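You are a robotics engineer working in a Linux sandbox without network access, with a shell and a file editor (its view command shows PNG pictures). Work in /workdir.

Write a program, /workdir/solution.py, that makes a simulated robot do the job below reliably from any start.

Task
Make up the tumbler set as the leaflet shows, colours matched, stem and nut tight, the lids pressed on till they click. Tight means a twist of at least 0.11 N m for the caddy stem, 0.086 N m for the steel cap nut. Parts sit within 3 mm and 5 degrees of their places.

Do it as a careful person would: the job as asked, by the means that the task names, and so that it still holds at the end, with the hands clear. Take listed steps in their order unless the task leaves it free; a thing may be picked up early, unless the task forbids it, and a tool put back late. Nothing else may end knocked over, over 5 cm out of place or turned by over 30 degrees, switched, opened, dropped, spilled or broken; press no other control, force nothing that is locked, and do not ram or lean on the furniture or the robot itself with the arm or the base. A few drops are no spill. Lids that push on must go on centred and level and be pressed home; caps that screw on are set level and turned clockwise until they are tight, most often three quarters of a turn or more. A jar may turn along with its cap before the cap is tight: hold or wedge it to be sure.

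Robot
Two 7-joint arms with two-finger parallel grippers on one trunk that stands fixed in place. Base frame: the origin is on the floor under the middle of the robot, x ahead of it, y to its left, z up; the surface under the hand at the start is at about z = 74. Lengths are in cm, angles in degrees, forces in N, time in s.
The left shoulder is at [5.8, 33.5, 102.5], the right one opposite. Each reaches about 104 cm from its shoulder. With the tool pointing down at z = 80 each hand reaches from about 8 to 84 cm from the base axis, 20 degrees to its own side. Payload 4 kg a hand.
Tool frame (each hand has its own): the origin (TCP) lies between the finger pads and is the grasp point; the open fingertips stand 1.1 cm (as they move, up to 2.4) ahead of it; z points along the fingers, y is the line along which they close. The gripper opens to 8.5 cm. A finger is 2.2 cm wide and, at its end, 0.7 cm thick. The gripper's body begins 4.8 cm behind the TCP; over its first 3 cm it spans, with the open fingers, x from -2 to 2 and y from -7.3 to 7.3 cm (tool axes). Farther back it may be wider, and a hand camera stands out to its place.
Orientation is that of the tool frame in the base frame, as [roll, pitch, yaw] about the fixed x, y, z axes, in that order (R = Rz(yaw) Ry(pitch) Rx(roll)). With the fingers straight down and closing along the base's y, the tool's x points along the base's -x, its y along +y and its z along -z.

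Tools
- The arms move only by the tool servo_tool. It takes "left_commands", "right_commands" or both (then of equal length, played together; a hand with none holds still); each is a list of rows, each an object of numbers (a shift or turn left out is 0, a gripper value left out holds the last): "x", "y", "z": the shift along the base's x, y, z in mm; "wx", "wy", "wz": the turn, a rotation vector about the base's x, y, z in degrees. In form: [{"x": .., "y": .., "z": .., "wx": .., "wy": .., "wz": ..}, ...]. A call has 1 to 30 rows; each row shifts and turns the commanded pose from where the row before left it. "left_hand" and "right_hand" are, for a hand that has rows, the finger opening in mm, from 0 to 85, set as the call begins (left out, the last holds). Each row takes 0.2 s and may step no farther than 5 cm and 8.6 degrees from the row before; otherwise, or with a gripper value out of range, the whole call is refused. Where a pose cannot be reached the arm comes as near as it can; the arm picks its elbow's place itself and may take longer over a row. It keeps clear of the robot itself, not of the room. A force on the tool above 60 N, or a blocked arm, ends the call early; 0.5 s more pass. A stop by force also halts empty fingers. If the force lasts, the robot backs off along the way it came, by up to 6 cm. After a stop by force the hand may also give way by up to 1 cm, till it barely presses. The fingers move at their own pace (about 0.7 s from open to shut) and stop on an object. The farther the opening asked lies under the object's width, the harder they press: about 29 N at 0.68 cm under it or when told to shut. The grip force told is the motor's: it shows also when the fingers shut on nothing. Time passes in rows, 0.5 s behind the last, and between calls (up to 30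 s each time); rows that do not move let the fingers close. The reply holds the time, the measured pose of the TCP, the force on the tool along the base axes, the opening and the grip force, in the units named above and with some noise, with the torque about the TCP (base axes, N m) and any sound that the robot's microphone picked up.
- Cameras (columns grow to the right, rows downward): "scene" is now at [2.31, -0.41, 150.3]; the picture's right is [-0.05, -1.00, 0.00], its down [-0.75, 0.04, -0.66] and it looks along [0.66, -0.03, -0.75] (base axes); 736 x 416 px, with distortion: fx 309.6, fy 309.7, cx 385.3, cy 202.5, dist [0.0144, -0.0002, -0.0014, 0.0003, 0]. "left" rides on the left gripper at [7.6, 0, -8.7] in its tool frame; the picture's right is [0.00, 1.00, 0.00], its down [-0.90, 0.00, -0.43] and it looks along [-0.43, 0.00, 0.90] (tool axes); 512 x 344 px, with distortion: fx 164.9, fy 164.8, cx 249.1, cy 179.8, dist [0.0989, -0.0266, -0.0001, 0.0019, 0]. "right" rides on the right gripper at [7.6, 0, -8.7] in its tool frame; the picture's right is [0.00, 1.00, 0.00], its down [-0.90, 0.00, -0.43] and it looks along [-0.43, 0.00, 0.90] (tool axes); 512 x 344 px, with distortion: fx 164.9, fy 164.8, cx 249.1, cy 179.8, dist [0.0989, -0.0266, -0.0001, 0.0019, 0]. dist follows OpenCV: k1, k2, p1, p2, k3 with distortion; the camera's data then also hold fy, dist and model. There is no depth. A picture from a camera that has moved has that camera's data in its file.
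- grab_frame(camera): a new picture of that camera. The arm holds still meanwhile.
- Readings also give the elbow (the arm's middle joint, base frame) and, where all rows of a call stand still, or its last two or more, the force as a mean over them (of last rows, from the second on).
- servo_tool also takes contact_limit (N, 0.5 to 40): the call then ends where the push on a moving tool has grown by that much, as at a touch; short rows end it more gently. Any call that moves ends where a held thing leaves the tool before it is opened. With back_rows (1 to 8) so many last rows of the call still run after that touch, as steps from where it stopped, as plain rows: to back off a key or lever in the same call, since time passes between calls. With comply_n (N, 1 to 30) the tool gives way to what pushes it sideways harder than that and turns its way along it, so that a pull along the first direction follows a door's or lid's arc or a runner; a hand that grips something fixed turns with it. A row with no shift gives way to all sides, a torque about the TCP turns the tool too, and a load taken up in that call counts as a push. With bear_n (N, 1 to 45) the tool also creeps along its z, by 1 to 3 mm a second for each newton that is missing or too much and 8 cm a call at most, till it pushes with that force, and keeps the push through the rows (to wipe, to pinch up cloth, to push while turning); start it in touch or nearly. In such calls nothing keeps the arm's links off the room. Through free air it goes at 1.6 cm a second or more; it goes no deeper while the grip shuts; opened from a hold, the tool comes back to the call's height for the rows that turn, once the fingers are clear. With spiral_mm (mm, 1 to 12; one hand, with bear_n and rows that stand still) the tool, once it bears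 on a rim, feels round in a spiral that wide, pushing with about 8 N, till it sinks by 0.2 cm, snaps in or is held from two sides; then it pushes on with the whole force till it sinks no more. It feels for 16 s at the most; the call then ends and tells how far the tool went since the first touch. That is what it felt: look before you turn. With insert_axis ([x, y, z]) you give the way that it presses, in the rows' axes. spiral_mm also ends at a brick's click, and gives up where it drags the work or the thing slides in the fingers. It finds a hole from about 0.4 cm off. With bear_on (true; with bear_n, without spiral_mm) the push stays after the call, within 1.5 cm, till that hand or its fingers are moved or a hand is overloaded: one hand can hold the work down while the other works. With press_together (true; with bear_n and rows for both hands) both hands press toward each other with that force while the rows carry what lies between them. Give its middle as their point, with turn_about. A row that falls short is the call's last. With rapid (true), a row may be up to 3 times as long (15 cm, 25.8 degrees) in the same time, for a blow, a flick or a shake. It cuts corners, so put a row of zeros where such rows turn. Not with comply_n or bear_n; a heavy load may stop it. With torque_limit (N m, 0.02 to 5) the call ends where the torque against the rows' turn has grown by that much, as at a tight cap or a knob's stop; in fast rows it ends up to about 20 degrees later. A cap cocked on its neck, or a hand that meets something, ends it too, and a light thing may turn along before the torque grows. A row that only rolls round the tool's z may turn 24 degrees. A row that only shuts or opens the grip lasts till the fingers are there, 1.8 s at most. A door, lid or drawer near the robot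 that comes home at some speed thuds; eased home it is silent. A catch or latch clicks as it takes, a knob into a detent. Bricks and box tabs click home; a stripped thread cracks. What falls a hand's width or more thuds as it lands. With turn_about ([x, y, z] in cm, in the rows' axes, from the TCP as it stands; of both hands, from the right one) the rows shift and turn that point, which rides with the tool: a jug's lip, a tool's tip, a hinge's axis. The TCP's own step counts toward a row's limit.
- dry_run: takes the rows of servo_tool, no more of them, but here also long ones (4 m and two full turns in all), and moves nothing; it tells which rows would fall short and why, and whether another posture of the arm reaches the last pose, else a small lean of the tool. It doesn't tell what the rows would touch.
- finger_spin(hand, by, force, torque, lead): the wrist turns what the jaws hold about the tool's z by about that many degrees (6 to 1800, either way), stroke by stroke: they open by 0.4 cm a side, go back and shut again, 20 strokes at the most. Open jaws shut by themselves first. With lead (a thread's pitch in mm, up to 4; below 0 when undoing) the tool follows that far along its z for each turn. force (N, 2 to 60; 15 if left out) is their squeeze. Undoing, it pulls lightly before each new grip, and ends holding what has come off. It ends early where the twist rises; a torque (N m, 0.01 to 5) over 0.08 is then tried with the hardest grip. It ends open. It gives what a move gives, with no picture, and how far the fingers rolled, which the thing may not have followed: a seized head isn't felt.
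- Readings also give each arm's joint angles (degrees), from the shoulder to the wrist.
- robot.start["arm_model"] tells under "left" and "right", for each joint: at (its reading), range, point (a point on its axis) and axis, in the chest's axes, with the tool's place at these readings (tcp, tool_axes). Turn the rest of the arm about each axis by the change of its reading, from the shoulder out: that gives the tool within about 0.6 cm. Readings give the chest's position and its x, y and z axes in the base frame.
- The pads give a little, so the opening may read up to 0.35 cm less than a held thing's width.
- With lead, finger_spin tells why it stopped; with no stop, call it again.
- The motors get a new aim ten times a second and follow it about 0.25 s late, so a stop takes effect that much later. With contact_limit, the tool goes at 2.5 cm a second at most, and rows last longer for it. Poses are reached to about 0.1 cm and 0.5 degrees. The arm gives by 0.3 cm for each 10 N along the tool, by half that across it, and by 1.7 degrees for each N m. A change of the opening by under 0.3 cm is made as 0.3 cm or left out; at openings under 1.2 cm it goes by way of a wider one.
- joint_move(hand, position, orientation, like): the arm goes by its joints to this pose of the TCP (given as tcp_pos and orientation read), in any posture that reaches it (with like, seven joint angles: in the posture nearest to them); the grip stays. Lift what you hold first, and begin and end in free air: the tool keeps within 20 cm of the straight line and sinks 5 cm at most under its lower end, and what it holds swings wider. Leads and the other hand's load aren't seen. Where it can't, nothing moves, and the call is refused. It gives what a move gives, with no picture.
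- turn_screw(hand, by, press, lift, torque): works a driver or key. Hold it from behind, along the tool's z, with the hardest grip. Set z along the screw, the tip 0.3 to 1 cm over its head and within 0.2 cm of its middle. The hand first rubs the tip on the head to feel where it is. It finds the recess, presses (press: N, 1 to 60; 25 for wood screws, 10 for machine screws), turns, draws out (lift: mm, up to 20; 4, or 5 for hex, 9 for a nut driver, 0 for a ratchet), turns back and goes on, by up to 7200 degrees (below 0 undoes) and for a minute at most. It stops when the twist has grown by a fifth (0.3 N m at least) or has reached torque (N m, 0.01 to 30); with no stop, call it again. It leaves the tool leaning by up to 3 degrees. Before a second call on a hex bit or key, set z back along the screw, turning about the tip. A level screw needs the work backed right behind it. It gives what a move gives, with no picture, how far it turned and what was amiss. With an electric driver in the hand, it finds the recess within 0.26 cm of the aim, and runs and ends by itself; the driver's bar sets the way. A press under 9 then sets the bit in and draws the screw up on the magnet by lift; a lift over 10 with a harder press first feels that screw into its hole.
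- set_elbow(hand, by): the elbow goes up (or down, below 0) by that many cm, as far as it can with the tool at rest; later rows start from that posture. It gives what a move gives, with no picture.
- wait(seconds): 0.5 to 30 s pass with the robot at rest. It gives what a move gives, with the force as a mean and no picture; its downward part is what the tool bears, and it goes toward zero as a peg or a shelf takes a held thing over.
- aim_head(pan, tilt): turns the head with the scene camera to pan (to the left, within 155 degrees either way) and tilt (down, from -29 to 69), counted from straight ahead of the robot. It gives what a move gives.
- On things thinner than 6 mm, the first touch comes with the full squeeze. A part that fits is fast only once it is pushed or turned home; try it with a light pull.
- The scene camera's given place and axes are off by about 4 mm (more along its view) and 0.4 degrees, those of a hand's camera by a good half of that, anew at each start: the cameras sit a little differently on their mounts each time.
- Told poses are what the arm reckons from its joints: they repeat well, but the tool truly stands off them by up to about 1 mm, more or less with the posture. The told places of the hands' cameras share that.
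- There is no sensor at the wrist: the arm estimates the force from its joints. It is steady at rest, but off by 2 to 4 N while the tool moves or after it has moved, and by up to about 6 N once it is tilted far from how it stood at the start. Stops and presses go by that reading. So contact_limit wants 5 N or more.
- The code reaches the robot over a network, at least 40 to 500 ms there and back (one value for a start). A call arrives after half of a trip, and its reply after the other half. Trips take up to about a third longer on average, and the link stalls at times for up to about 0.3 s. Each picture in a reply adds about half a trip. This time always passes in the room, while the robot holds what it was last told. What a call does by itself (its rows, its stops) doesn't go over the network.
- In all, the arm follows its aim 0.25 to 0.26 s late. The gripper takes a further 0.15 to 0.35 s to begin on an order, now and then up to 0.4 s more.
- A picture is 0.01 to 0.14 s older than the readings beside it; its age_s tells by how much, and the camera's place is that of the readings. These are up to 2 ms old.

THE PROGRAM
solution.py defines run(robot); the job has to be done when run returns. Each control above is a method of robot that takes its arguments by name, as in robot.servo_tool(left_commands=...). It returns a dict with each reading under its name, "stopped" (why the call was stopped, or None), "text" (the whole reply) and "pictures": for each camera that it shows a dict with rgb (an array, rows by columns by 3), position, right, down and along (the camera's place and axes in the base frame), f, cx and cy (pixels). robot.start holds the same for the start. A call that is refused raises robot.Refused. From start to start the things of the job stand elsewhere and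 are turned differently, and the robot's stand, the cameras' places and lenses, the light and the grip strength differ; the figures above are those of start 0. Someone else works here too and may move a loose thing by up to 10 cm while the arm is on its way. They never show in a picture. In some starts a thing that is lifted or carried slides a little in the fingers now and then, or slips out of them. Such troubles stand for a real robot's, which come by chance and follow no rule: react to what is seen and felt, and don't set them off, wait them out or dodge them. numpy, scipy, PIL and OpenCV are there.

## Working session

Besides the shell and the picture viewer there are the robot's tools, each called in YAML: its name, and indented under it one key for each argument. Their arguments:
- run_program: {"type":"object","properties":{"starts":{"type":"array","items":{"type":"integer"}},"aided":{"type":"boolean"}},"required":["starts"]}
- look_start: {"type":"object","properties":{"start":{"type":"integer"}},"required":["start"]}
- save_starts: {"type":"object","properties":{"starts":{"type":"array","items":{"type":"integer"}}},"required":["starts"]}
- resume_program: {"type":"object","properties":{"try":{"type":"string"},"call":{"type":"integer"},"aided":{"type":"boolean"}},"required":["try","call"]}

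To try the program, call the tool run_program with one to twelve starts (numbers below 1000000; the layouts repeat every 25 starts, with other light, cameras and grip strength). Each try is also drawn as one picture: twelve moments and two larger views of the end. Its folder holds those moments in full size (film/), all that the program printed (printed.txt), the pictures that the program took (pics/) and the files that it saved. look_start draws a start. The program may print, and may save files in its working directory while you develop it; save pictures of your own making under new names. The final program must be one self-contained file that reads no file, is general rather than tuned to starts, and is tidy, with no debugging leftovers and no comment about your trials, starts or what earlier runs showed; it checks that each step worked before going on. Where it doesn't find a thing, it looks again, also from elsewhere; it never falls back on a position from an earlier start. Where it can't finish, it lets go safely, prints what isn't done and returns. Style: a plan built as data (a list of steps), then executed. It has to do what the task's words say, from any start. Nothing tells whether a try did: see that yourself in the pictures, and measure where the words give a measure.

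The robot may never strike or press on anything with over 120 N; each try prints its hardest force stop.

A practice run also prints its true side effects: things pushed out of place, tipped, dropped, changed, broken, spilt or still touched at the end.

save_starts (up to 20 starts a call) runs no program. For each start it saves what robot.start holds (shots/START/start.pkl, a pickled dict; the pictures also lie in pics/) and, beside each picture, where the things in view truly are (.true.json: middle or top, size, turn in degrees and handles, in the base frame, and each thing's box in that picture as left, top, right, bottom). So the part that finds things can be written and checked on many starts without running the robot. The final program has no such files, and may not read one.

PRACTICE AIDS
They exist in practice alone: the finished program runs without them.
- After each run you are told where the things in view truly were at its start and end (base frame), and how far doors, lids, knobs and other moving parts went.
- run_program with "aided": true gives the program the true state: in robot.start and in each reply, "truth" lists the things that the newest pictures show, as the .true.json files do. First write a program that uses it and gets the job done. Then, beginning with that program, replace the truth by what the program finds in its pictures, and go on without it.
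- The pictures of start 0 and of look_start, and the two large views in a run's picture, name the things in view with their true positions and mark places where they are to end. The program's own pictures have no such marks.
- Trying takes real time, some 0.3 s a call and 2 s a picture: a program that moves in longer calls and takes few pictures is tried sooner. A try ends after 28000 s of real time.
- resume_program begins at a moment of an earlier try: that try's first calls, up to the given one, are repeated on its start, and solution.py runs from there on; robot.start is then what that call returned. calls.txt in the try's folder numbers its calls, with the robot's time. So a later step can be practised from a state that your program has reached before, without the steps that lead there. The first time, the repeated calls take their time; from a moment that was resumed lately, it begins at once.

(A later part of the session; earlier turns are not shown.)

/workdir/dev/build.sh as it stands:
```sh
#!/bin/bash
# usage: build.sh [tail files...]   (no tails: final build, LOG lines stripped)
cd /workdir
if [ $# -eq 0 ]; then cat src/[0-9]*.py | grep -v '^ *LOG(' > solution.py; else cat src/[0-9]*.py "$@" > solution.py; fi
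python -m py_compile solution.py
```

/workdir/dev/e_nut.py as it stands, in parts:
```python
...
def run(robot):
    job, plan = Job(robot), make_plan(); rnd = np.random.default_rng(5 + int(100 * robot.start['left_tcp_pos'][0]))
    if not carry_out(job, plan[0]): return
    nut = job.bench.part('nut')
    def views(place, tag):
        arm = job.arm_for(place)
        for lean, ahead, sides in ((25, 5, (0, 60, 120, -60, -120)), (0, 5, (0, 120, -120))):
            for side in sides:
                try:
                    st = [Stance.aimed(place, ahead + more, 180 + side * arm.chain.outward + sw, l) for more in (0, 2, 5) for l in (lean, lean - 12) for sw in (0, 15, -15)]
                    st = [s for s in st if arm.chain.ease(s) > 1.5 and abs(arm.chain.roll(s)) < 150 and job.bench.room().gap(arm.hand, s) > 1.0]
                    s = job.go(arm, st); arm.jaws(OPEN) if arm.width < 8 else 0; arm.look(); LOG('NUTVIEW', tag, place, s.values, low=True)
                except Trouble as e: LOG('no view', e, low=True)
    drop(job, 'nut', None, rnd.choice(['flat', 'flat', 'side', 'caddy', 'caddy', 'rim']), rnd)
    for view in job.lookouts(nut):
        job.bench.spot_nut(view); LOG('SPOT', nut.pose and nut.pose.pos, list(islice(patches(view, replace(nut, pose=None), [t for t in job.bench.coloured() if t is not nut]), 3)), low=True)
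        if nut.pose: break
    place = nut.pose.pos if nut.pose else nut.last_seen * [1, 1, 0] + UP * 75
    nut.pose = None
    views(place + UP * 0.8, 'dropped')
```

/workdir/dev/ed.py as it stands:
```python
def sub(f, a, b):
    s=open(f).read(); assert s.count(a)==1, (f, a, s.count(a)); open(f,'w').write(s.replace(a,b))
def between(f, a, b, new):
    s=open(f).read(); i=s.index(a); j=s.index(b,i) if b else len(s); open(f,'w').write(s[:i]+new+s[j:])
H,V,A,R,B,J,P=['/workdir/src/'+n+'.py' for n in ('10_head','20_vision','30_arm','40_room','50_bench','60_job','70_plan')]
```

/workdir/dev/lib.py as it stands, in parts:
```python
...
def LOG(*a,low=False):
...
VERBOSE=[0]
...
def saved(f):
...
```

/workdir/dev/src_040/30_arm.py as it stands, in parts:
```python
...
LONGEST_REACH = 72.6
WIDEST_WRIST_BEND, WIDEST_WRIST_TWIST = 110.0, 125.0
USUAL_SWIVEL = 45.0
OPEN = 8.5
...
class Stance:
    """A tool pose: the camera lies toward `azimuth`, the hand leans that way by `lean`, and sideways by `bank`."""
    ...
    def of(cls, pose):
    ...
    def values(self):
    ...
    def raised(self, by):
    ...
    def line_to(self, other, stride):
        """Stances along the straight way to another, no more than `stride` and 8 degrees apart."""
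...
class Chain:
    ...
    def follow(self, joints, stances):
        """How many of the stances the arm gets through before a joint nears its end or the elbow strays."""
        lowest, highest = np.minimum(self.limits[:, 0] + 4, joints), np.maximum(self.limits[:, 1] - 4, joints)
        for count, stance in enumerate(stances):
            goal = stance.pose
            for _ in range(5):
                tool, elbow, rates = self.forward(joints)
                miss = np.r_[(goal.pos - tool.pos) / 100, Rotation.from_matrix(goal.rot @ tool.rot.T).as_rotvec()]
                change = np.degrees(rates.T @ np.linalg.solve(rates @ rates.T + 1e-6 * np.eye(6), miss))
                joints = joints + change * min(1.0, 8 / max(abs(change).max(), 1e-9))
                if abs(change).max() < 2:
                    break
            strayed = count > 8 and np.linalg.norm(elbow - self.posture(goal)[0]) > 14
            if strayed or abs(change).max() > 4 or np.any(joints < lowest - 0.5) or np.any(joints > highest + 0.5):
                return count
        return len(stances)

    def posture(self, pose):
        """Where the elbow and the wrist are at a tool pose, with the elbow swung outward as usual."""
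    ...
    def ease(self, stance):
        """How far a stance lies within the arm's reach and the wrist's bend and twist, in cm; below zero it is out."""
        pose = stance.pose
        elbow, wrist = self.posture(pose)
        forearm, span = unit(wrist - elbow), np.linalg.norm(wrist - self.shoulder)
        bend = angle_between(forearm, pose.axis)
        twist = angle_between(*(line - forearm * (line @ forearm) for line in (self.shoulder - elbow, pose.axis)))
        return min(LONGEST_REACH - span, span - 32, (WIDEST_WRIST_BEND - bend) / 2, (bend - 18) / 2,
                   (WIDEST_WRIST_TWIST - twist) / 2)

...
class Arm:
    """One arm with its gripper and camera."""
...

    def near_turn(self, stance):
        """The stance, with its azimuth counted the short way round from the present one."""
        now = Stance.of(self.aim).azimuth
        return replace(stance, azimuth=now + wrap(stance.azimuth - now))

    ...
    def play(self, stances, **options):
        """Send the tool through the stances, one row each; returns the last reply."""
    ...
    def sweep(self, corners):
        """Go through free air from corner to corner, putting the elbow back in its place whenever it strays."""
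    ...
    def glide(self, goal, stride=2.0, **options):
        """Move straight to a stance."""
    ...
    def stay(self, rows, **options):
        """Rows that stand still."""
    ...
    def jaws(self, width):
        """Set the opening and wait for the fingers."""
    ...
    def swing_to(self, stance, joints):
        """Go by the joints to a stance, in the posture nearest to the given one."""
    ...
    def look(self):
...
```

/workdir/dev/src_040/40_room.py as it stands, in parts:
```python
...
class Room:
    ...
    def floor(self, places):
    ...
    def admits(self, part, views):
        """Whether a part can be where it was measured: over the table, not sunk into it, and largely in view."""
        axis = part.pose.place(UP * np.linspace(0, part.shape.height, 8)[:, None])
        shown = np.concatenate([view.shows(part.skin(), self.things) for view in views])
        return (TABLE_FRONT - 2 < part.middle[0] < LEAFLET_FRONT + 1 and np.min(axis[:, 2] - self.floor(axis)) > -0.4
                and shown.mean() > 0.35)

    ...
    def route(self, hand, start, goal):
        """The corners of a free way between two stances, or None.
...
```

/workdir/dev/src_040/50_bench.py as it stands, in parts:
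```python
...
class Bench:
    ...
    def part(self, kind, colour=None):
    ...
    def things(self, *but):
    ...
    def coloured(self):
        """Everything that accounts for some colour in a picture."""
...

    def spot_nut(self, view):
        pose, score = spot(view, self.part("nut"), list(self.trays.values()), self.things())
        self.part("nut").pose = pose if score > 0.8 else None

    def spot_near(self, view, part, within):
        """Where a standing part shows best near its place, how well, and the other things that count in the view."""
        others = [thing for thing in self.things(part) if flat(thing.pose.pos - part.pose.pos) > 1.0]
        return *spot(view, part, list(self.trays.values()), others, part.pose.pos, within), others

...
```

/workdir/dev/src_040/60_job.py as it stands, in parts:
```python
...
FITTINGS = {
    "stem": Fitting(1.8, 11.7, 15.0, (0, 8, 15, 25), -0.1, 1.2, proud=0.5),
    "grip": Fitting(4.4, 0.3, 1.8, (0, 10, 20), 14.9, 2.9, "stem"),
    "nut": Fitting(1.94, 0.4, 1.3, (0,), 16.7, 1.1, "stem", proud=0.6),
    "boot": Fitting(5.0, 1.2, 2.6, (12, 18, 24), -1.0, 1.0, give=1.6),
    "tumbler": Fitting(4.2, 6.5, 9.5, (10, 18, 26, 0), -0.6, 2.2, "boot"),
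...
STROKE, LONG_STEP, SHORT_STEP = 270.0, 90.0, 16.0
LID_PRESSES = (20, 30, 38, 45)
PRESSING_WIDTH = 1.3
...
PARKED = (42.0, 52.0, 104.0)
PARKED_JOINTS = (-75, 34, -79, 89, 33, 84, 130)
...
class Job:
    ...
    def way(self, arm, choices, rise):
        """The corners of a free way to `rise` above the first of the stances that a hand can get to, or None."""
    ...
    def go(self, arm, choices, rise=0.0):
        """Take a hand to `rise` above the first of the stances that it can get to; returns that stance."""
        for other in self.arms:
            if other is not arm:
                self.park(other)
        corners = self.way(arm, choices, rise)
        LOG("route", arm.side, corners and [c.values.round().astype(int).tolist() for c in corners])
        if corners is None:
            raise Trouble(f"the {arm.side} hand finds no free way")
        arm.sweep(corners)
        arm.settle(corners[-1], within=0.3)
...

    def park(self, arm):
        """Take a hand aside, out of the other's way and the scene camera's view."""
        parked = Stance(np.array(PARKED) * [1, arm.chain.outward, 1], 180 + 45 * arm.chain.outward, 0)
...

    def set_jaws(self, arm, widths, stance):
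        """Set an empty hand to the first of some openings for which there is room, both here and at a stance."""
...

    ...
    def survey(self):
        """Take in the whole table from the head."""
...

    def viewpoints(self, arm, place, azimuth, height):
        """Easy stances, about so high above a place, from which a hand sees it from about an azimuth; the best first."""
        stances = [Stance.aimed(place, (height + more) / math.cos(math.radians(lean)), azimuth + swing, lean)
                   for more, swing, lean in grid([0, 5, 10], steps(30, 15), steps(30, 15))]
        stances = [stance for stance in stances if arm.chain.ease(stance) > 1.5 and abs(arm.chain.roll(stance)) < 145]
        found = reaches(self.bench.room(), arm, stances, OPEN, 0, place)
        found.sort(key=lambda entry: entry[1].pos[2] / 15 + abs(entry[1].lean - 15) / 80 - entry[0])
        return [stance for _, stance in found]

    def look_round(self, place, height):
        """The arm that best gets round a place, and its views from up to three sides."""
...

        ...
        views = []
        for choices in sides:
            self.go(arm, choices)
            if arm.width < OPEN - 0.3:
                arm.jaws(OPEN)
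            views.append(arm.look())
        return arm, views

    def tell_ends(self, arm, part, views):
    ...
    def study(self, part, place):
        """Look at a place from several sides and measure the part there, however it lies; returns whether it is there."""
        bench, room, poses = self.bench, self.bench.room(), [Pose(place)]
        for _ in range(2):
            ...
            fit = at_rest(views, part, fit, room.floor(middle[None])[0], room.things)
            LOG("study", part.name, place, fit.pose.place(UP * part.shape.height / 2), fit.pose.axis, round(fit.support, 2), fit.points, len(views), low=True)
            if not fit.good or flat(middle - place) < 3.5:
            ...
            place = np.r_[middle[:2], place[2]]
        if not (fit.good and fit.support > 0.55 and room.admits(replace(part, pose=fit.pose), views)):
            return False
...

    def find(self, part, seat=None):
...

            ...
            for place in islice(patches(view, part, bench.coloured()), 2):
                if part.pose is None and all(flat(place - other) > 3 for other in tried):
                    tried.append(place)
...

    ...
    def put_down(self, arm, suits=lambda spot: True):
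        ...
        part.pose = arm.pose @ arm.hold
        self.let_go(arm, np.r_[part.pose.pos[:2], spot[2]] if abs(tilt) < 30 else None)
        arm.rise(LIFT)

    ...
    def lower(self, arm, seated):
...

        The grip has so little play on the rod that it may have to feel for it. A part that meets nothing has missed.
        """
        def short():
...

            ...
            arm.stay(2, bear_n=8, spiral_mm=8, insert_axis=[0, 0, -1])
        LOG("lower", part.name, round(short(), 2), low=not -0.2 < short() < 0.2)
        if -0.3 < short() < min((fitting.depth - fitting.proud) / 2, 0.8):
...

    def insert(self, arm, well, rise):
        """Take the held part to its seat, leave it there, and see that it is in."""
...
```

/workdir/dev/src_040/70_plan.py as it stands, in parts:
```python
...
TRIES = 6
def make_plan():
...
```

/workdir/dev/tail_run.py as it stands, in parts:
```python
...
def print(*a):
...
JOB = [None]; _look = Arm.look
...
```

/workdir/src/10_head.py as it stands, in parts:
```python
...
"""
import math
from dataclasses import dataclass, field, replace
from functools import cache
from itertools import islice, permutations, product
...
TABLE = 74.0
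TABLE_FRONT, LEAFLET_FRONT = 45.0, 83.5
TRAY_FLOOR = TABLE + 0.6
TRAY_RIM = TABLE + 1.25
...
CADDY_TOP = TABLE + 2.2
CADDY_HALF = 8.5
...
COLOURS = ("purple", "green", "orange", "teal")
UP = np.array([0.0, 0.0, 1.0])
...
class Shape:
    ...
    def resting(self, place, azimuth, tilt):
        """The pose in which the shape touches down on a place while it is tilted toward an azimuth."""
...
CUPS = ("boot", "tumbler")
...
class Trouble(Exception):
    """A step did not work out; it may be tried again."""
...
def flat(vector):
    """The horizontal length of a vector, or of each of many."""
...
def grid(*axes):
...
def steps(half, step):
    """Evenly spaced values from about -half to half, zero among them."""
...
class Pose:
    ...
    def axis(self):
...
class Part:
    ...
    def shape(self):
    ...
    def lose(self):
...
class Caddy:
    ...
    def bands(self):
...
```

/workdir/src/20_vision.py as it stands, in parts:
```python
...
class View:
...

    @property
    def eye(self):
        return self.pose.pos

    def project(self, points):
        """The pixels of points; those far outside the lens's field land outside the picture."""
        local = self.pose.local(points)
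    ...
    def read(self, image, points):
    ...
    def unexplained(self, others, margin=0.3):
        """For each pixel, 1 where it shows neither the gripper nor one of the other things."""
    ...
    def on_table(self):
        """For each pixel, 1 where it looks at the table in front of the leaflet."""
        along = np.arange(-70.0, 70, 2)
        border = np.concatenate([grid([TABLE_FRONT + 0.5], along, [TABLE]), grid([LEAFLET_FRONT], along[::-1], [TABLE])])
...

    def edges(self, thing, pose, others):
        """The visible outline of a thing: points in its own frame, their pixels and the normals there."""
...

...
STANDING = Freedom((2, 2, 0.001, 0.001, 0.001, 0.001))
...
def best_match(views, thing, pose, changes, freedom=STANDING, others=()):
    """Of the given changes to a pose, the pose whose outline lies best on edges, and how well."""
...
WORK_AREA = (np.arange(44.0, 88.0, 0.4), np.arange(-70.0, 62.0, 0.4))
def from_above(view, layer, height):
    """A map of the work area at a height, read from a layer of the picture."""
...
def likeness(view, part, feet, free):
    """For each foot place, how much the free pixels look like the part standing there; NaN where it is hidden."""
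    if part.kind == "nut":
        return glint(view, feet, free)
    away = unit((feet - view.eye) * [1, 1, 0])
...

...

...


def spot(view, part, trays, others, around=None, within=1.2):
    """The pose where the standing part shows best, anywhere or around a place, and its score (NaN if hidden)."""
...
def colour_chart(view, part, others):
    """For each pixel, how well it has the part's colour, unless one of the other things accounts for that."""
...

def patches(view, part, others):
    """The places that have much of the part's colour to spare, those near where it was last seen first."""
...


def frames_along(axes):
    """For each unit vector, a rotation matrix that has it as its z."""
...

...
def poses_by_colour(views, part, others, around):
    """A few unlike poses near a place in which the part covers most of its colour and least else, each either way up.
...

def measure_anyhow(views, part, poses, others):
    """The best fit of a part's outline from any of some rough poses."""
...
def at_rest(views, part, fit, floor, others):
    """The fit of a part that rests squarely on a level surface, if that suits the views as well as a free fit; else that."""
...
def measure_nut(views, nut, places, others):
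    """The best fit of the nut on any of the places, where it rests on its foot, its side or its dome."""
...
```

```bash
cd /workdir; export OMP_NUM_THREADS=1; python - <<'E'
import sys; sys.path.insert(0,'dev')
from ed import *
between(V,'def patches(view, part, others):','def frames_along','')
sub(V,'def measure_anyhow(views, part, poses, others):','''def poses_by_edges(views, part, place):
    """The few poses in which a slender part that lies level across a place has its outline best on edges, either way round."""
    slides, found = grid([0], steps(CADDY_HALF, 0.2), steps(6, 2), [0], [0], [0]), []
    for azimuth in range(0, 180, 2):
        pose = part.shape.resting(place, azimuth, 90)
        found.append(best_match(views, part, pose, slides, replace(STANDING, axes=pose.rot)))
    parts = [replace(part, pose=pose) for pose, _ in sorted(found, key=lambda entry: -entry[1])[:4]]
    return [pose for lying in parts for pose in (lying.pose, lying.flipped)]


def measure_anyhow(views, part, poses, others):''')
sub(B,'''    def spot_near(self''','''    def patches(self, view, part):
        """The places that have much of the part's colour to spare, those near where it was last seen first."""
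        places = grid(*WORK_AREA, [TRAY_RIM])
        chart = from_above(view, colour_chart(view, part, self.coloured()), TRAY_RIM + 0.5)
        amount = cv2.GaussianBlur(chart, (0, 0), 1.0 + part.shape.radius).ravel()
        amount *= (places[:, 0] < LEAFLET_FRONT) & (abs(places[:, 1] - self.caddy.pose.pos[1]) < TABLE_HALF - 5)
        if part.last_seen is not None:
            amount *= 1 - flat(places - part.last_seen) / 80
        while amount.max() > 0.25:
            place = places[amount.argmax()]
            amount[flat(places - place) < 3 + part.shape.height / 2] = 0
            yield place

    def likely_places(self, view, part):
        """Where a lost part may be, to judge by a view. The nut may only glint; the stem does not show on the caddy."""
        places = list(islice(self.patches(view, part), 2))
        if part.kind == "nut":
            pose = self.glinting(view)
            places = places[:1] + ([pose.pos + UP * 0.8] if pose else []) + places[1:]
        return places + [self.caddy.pose.pos] * (part.kind == "stem")

    def measure_fallen(self, views, part, place, guess):
        """The best fit of a part that lies in any way near a place."""
        room, middle = self.room(), UP * part.shape.height / 2
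        if part.kind == "nut":
            places = grid(steps(2.1, 0.15), steps(2.1, 0.15), [0]) + place
            return measure_nut(views, part, np.c_[places[:, :2], room.floor(places)], room.things)
        poses = poses_by_colour(views, part, self.coloured(), place) + [guess]
        if part.kind == "stem" and flat(place - self.caddy.pose.pos) < CADDY_HALF:
            poses += poses_by_edges(views, part, np.r_[place[:2], CADDY_TOP])
        fit = measure_anyhow(views, part, poses, room.things)
        return at_rest(views, part, fit, room.floor(fit.pose.place([middle]))[0], room.things)

    def spot_near(self''')
between(B,'    def spot_nut(self','    def patches','''    def glinting(self, view):
        """The pose in which the nut seems to stand, or None."""
        pose, score = spot(view, self.part("nut"), list(self.trays.values()), self.things())
        return pose if score > 0.8 else None

''')
sub(H,'TABLE_FRONT, LEAFLET_FRONT = 45.0, 83.5','TABLE_FRONT, LEAFLET_FRONT, TABLE_HALF = 45.0, 83.5, 60.0')
sub(V,'along = np.arange(-70.0, 70, 2)','along = steps(TABLE_HALF + 10, 2)')
sub(J,'        bench.spot_nut(view)\n        self.draw','        bench.part("nut").pose = bench.glinting(view)\n        self.draw')
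sub(J,'''    def viewpoints(self, arm, place, azimuth, height):
        """Easy stances, about so high above a place, from which a hand sees it from about an azimuth; the best first."""''',
'''    def viewpoints(self, arm, place, azimuth, height):
        """Easy stances, about so high above a place, from which a hand sees it from about an azimuth; the best first.

        The lower the hand, the more it leans, so as to see things from the side.
        """''')
sub(J,'abs(entry[1].lean - 15) / 80','abs(entry[1].lean - (15 if height > 7 else 30)) / 80')
sub(J,'''        for choices in sides:
            self.go(arm, choices)
            if arm.width < OPEN - 0.3:
                arm.jaws(OPEN)
            views.append(arm.look())
''','''        for choices in sides:
            if self.way(arm, choices, 0):
                self.go(arm, choices)
                if arm.width < OPEN - 0.3:
                    arm.jaws(OPEN)
                views.append(arm.look())
''')
between(J,'        bench, room, poses = self.bench, self.bench.room(), [Pose(place)]','            LOG("study"','''        guess = Pose(place)
        for _ in range(2):
            arm, views = self.look_round(place, 6 if part.kind == "nut" else max(part.shape.height + 3, 8))
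            if not views:
                return False
            fit = self.bench.measure_fallen(views, part, place, guess)
            guess, middle = fit.pose, replace(part, pose=fit.pose).middle
''')
sub(J,'fit.support > 0.55 and room.admits(','fit.support > 0.55 and self.bench.room().admits(')
between(J,'''            if part.kind == "nut":
                bench.spot_nut''','                if part.pose is None and all','''            for place in bench.likely_places(view, part):
''')
sub(J,'''spot[2]] if abs(tilt) < 30 else None)''','''spot[2]] if abs(tilt) < 30 and part.kind != "nut" else None)''')
sub(J,'''        The grip has so little play on the rod that it may have to feel for it. A part that meets nothing has missed.
''','''        The grip has so little play on the rod that it may have to feel for it. A cup that has begun to go in and
        binds is pushed on, since it would take a boot along if it were lifted. A part that meets nothing has missed.
''')
sub(J,'''        LOG("lower", part.name''','''        for force in CUP_PRESSES if part.kind in CUPS else ():
            if 0.25 < short() < fitting.depth - 0.22:
                LOG("push on", part.name, round(short(), 2), force, low=True)
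                arm.stay(8, bear_n=force, insert_axis=[0, 0, -1])
        LOG("lower", part.name''')
sub(J,'LID_PRESSES = (20, 30, 38, 45)','CUP_PRESSES, LID_PRESSES = (12, 20), (20, 30, 38, 45)')
# wrist flips
sub(A,'''        lowest, highest = np.minimum(self.limits[:, 0] + 4, joints), np.maximum(self.limits[:, 1] - 4, joints)
''','''        lowest, highest = np.minimum(self.limits[:, 0] + 4, joints), np.maximum(self.limits[:, 1] - 4, joints)
        if joints[5] > 0:
            lowest[5] = min(joints[5], LEAST_WRIST_BEND - 6)
''')
sub(A,'WIDEST_WRIST_BEND, WIDEST_WRIST_TWIST = 110.0, 125.0','LEAST_WRIST_BEND, WIDEST_WRIST_BEND, WIDEST_WRIST_TWIST = 18.0, 110.0, 125.0')
sub(A,'(bend - 18) / 2,\n                   (WIDEST','\n                   (bend - LEAST_WRIST_BEND) / 2, (WIDEST')
sub(A,'''    def near_turn(self''','''    @property
    def flipped(self):
        """Whether the shoulder or the wrist is bent the other way round, where its joints soon come to their ends."""
        return self.read("joint angles")[[1, 5]].min() < 0

    def near_turn(self''')
sub(J,'''            if other is not arm:
                self.park(other)''','''            if other is not arm or other.flipped and not other.load:
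                self.park(other)''')
between(J,'''        """Take a hand aside, out of''','    def set_jaws','''        """Take a hand aside, out of the other's way and the scene camera's view, and into its usual posture."""
        def follow_route(goal):
            corners = self.bench.room(arm.load).route(arm.hand, Stance.of(arm.aim), goal)
            if corners:
                arm.sweep(corners)

        parked = Stance(np.array(PARKED) * [1, arm.chain.outward, 1], 180 + 45 * arm.chain.outward, 0)
        if arm.flipped and arm.pose.pos[2] < 99:
            follow_route(replace(arm.stance, pos=np.r_[arm.pose.pos[:2] - [3, 0], PARKED[2]], lean=0, bank=0))
        elif not arm.flipped and np.linalg.norm(arm.pose.pos - parked.pos) > 3:
            follow_route(parked)
        if arm.flipped or np.linalg.norm(arm.pose.pos - parked.pos) > 3:
            if arm.pose.pos[2] < 99:
                raise Trouble(f"the {arm.side} hand finds no way aside")
            arm.swing_to(parked, PARKED_JOINTS)

''')
s=open(A).read().replace(', \n ',',\n '); open(A,'w').write(s)
E
grep -n "patches\|spot_nut" src/*.py dev/t_*.py dev/e_drop2.py; cat > /tmp/s1.py <<'E'
import sys; sys.path.insert(0,'/workdir/dev')
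from lib import *
VERBOSE[0]=1
vs=[saved(f'/workdir/runs/040_start18/v{n:03d}.pkl') for n in (72,76,80)]; b=vs[0][1]['bench']; p=b.part('stem')
for v,_ in vs: print(b.likely_places(v,p))
t=time.time(); fit=b.measure_fallen([v for v,_ in vs],p,b.caddy.pose.pos,Pose(b.caddy.pose.pos)); print(fit.pose.pos,fit.pose.axis,fit.support,fit.points,time.time()-t)
E
python /tmp/s1.py
```

```text
src/50_bench.py:56:    def patches(self, view, part):
src/50_bench.py:71:        places = list(islice(self.patches(view, part), 2))
dev/t_any.py:6:    pl=[list(patches(v,p,alike)) for v in views]; print([[q[:2] for q in x[:3]] for x in pl])
dev/t_chart.py:8:        pl=list(patches(v,p,alike))
[array([58.05, -1.86, 76.2 ])]
[array([58.05, -1.86, 76.2 ])]
[array([58.05, -1.86, 76.2 ])]
   any [63.3  -7.72 80.32] [-0.36  0.27  0.89] 0.31 260
   any [64.39 -8.79 77.48] [ 0.4  -0.36 -0.84] 0.29 261
   any [58.34 -4.96 84.02] [-0.18  0.31  0.93] 0.33 216
   any [58.84 -5.71 81.49] [ 0.17 -0.27 -0.95] 0.37 186
   any [58.15 -1.88 85.05] [-0.13  0.12  0.98] 0.29 221
   any [58.31 -2.25 81.88] [ 0.21 -0.24 -0.95] 0.31 192
   any [57.56 -1.61 84.25] [0.02 0.   1.  ] 0.44 179
   any [65.63 -2.74 75.93] [ 0.11  0.99 -0.04] 0.58 187
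   any [65.6  -2.84 75.66] [-0.08 -1.    0.01] 0.42 77
   any [65.62 -2.75 75.92] [ 0.11  0.99 -0.04] 0.57 174
   any [65.6  -2.83 75.66] [-0.08 -1.    0.01] 0.43 79
   any [64.71 -4.33 77.59] [ 0.06  1.   -0.05] 0.36 408
   any [65.12 -4.93 76.77] [-0.08 -1.   -0.03] 0.51 373
   any [64.71 -4.57 77.6 ] [ 0.07  0.99 -0.09] 0.36 401
   any [65.55 -2.8  75.66] [-0.08 -1.   -0.  ] 0.39 80
[ 64.63 -11.63  76.3 ] [ 0.11  0.99 -0.04] 0.5775401069518716 187 12.009860754013062
```

```bash
cd /workdir; export OMP_NUM_THREADS=1; python - <<'E'
import sys; sys.path.insert(0,'dev')
from ed import *
sub(R,'''        axis = part.pose.place(UP * np.linspace(0, part.shape.height, 8)[:, None])
''','''        keel = np.array([part.pose.place(UP * z) - UP * radius * flat(part.pose.axis)
                         for radius, *ends in part.shape.sections for z in np.linspace(*ends, 8)])
''')
sub(R,'np.min(axis[:, 2] - self.floor(axis)) > -0.4','np.min(keel[:, 2] - self.floor(keel)) > -0.55')
sub(V,'''    def edges(self, thing''','''    def without(self, others):
        """The view, blind to the edges within the other things."""
        view = copy(self)
        view.slopes = [slope * self.unexplained(others)[..., None] for slope in self.slopes]
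        return view

    def edges(self, thing''')
sub(H,'import math\n','import math\nfrom copy import copy\n')
sub(B,'poses += poses_by_edges(views, part, np.r_[place[:2], CADDY_TOP])','poses += poses_by_edges([view.without(self.caddy.bands[-1:]) for view in views], part, self.caddy.pose.pos)')
E
python /tmp/s1.py | tail -9
```

```text
   any [57.27 -2.5  77.43] [ 0.55  0.84 -0.03] 0.34 321
   any [56.82 -2.7  76.04] [-0.51 -0.86  0.07] 0.48 69
   any [57.76 -1.28 76.26] [ 0.55  0.84 -0.03] 0.36 153
   any [56.78 -2.65 76.13] [-0.52 -0.85  0.01] 0.4 80
   any [56.64 -2.91 76.  ] [ 0.51  0.86 -0.04] 0.33 60
   any [56.51 -2.36 76.85] [-0.41 -0.91 -0.02] 0.45 284
   any [56.48 -2.83 76.19] [ 0.55  0.84 -0.03] 0.26 91
   any [56.89 -2.69 76.2 ] [-0.53 -0.85 -0.04] 0.39 155
[61.36  4.99 75.42] [-0.51 -0.86  0.07] 0.4782608695652174 69 10.787107944488525
```

```bash
cd /workdir; export OMP_NUM_THREADS=1; cat > dev/e_flip.py <<'E'
def run(robot):
    job, plan = Job(robot), make_plan(); JOB[0] = job; ROBOT[0] = robot
    job.survey()
    for arm in job.arms:
        st = Stance(np.array([55.0, 14 * arm.chain.outward, 103.0]), 180 + 100 * arm.chain.outward, 0)
        job.go(arm, [st]); j = arm.read('joint angles'); print(j)
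        like = j.copy(); like[4] -= 180 * np.sign(like[4]); like[5] *= -1; like[6] -= 180 * np.sign(like[6])
        try: arm.swing_to(st, like)
        except Trouble as e: print(e)
        print(arm.read('joint angles'))
        arm.glide(st.raised(-8)); print(arm.read('joint angles'), arm.flipped)
        try: job.go(arm, [st])
        except Trouble as e: print(e)
        print(arm.read('joint angles'), arm.flipped)
E
bash dev/build.sh dev/tail_run.py dev/e_flip.py
```

```text
(no output)
```

run_program:
  starts: [3]
  aided: true

```text
start 3: the program ran to its end; ended at 100 s after 23 calls; force stops 0; side effects: none; picture: runs/042_start3/film.png
truly, at the start (base frame, cm): tumbler caddy middle [67.1, -0.7, 75.6], turned -87.0 degrees; teal silicone boot middle [69.9, 32.3, 75.9], turned -175.0 degrees; teal tumbler middle [68.4, 25.5, 79.3], turned -90.0 degrees; steel straw middle [76.0, -17.1, 81.7], turned -94.0 degrees; orange silicone boot middle [53.4, 33.5, 75.9], turned -90.0 degrees; orange tumbler middle [76.1, 25.5, 79.3], turned -90.0 degrees; steel straw middle [75.6, -22.2, 81.7], turned -94.0 degrees; green silicone boot middle [60.9, 22.5, 75.9], turned -90.0 degrees; green tumbler middle [58.6, 40.8, 79.3], turned 34.0 degrees; steel straw middle [75.3, -27.4, 81.7], turned -94.0 degrees; purple silicone boot middle [54.4, 26.0, 75.9], turned -98.0 degrees; purple tumbler middle [76.9, 35.3, 79.3], turned -47.0 degrees; steel straw middle [74.9, -32.6, 81.7], turned -94.0 degrees; round caddy grip middle [70.6, -20.5, 75.5], turned 131.0 degrees; teal tumbler lid middle [69.2, -31.0, 75.4], turned -155.0 degrees; orange tumbler lid middle [61.7, -15.0, 75.4], turned -22.0 degrees
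truly, at the end (base frame, cm): tumbler caddy middle [67.1, -0.7, 75.6], turned -87.0 degrees; teal silicone boot middle [69.9, 32.3, 75.9], turned -175.0 degrees; teal tumbler middle [68.4, 25.5, 79.3], turned -90.0 degrees; steel straw middle [76.0, -17.1, 81.7], turned -94.0 degrees; orange silicone boot middle [53.4, 33.5, 75.9], turned -90.0 degrees; orange tumbler middle [76.1, 25.5, 79.3], turned -90.0 degrees; steel straw middle [75.6, -22.2, 81.7], turned -94.0 degrees; green silicone boot middle [60.9, 22.5, 75.9], turned -90.0 degrees; green tumbler middle [58.6, 40.8, 79.3], turned 34.0 degrees; steel straw middle [75.3, -27.4, 81.7], turned -94.0 degrees; purple silicone boot middle [54.4, 26.0, 75.9], turned -98.0 degrees; purple tumbler middle [76.9, 35.3, 79.3], turned -47.0 degrees; steel straw middle [74.9, -32.6, 81.7], turned -94.0 degrees; round caddy grip middle [70.6, -20.5, 75.5], turned 131.0 degrees; teal tumbler lid middle [69.2, -31.0, 75.4], turned -155.0 degrees; orange tumbler lid middle [61.7, -15.0, 75.4], turned -22.0 degrees
7 [ -3.3  39.  -50.5  66.5  29.1  86.9  38.4]
8 [  -2.9   38.3  -48.9   67.  -152.   -85.9 -141.2]
9 [  -3.4   41.5  -46.7   76.9 -149.8  -74.2 -144. ] True
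13 [ -2.9  38.3 -48.5  66.8  27.5  86.1  39.6] False
16 [ -2.4  38.4 -48.3  66.6  27.7  86.3  39.2]
17 [  -1.3   37.6  -45.3   66.6 -154.1  -85.7 -139.5]
18 [  -2.9   40.8  -44.8   77.3 -151.3  -73.  -142.8] True
23 [ -2.6  38.5 -48.3  66.7  27.7  86.   39.5] False
```

```bash
cd /workdir; export OMP_NUM_THREADS=1; cat > dev/e_slip.py <<'E'
# dev only: lets chosen parts go at a random point of their real way
RND = [None]; VICTIMS = {}
_sweep = Arm.sweep
def _dropping_sweep(arm, corners):
    part = arm.load
    if part is None or not VICTIMS.get(part.name) or corners[0].line_to(corners[-1], 2.5).__len__() < 3: return _sweep(arm, corners)
    VICTIMS[part.name] -= 1
    stances = [s for a, b in zip(corners, corners[1:]) for s in a.line_to(b, 2.5)]
    k = int(RND[0].integers(0, len(stances)))
    if k: _sweep(arm, [corners[0]] + stances[:k])
    arm.play(stances[k:k + 2], **{arm.side + '_hand': min(85.0, 10 * FITTINGS[part.kind].diameter + 8)})
    part.pose = arm.pose @ arm.hold; arm.load = None
    LOG('DROP', part.name, part.middle, f'{k}/{len(stances)}', low=True)
    part.lose(); arm.stay(4)
    raise Trouble(f'the {part.name} slipped out (on purpose)')
Arm.sweep = _dropping_sweep
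_run = run
def run(robot):
    rnd = RND[0] = np.random.default_rng(SEED + int(100 * robot.start['left_tcp_pos'][0]))
    VICTIMS.update(pick_victims(rnd)); _run(robot)
E
cat > /tmp/t3.py <<'E'
SEED = 1; TRIES = 4
def pick_victims(rnd):
    names = ['stem'] * (rnd.random() < 0.6) + ['nut'] * (rnd.random() < 0.8) + ['grip'] * (rnd.random() < 0.25)
    names += [f'{rnd.choice(COLOURS)} boot'] + [f'{c} tumbler' for c in rnd.permutation(COLOURS)[:2]]
    return {n: 1 for n in names}
E
bash dev/build.sh dev/tail_run.py dev/e_slip.py /tmp/t3.py
```

```text
(no output)
```

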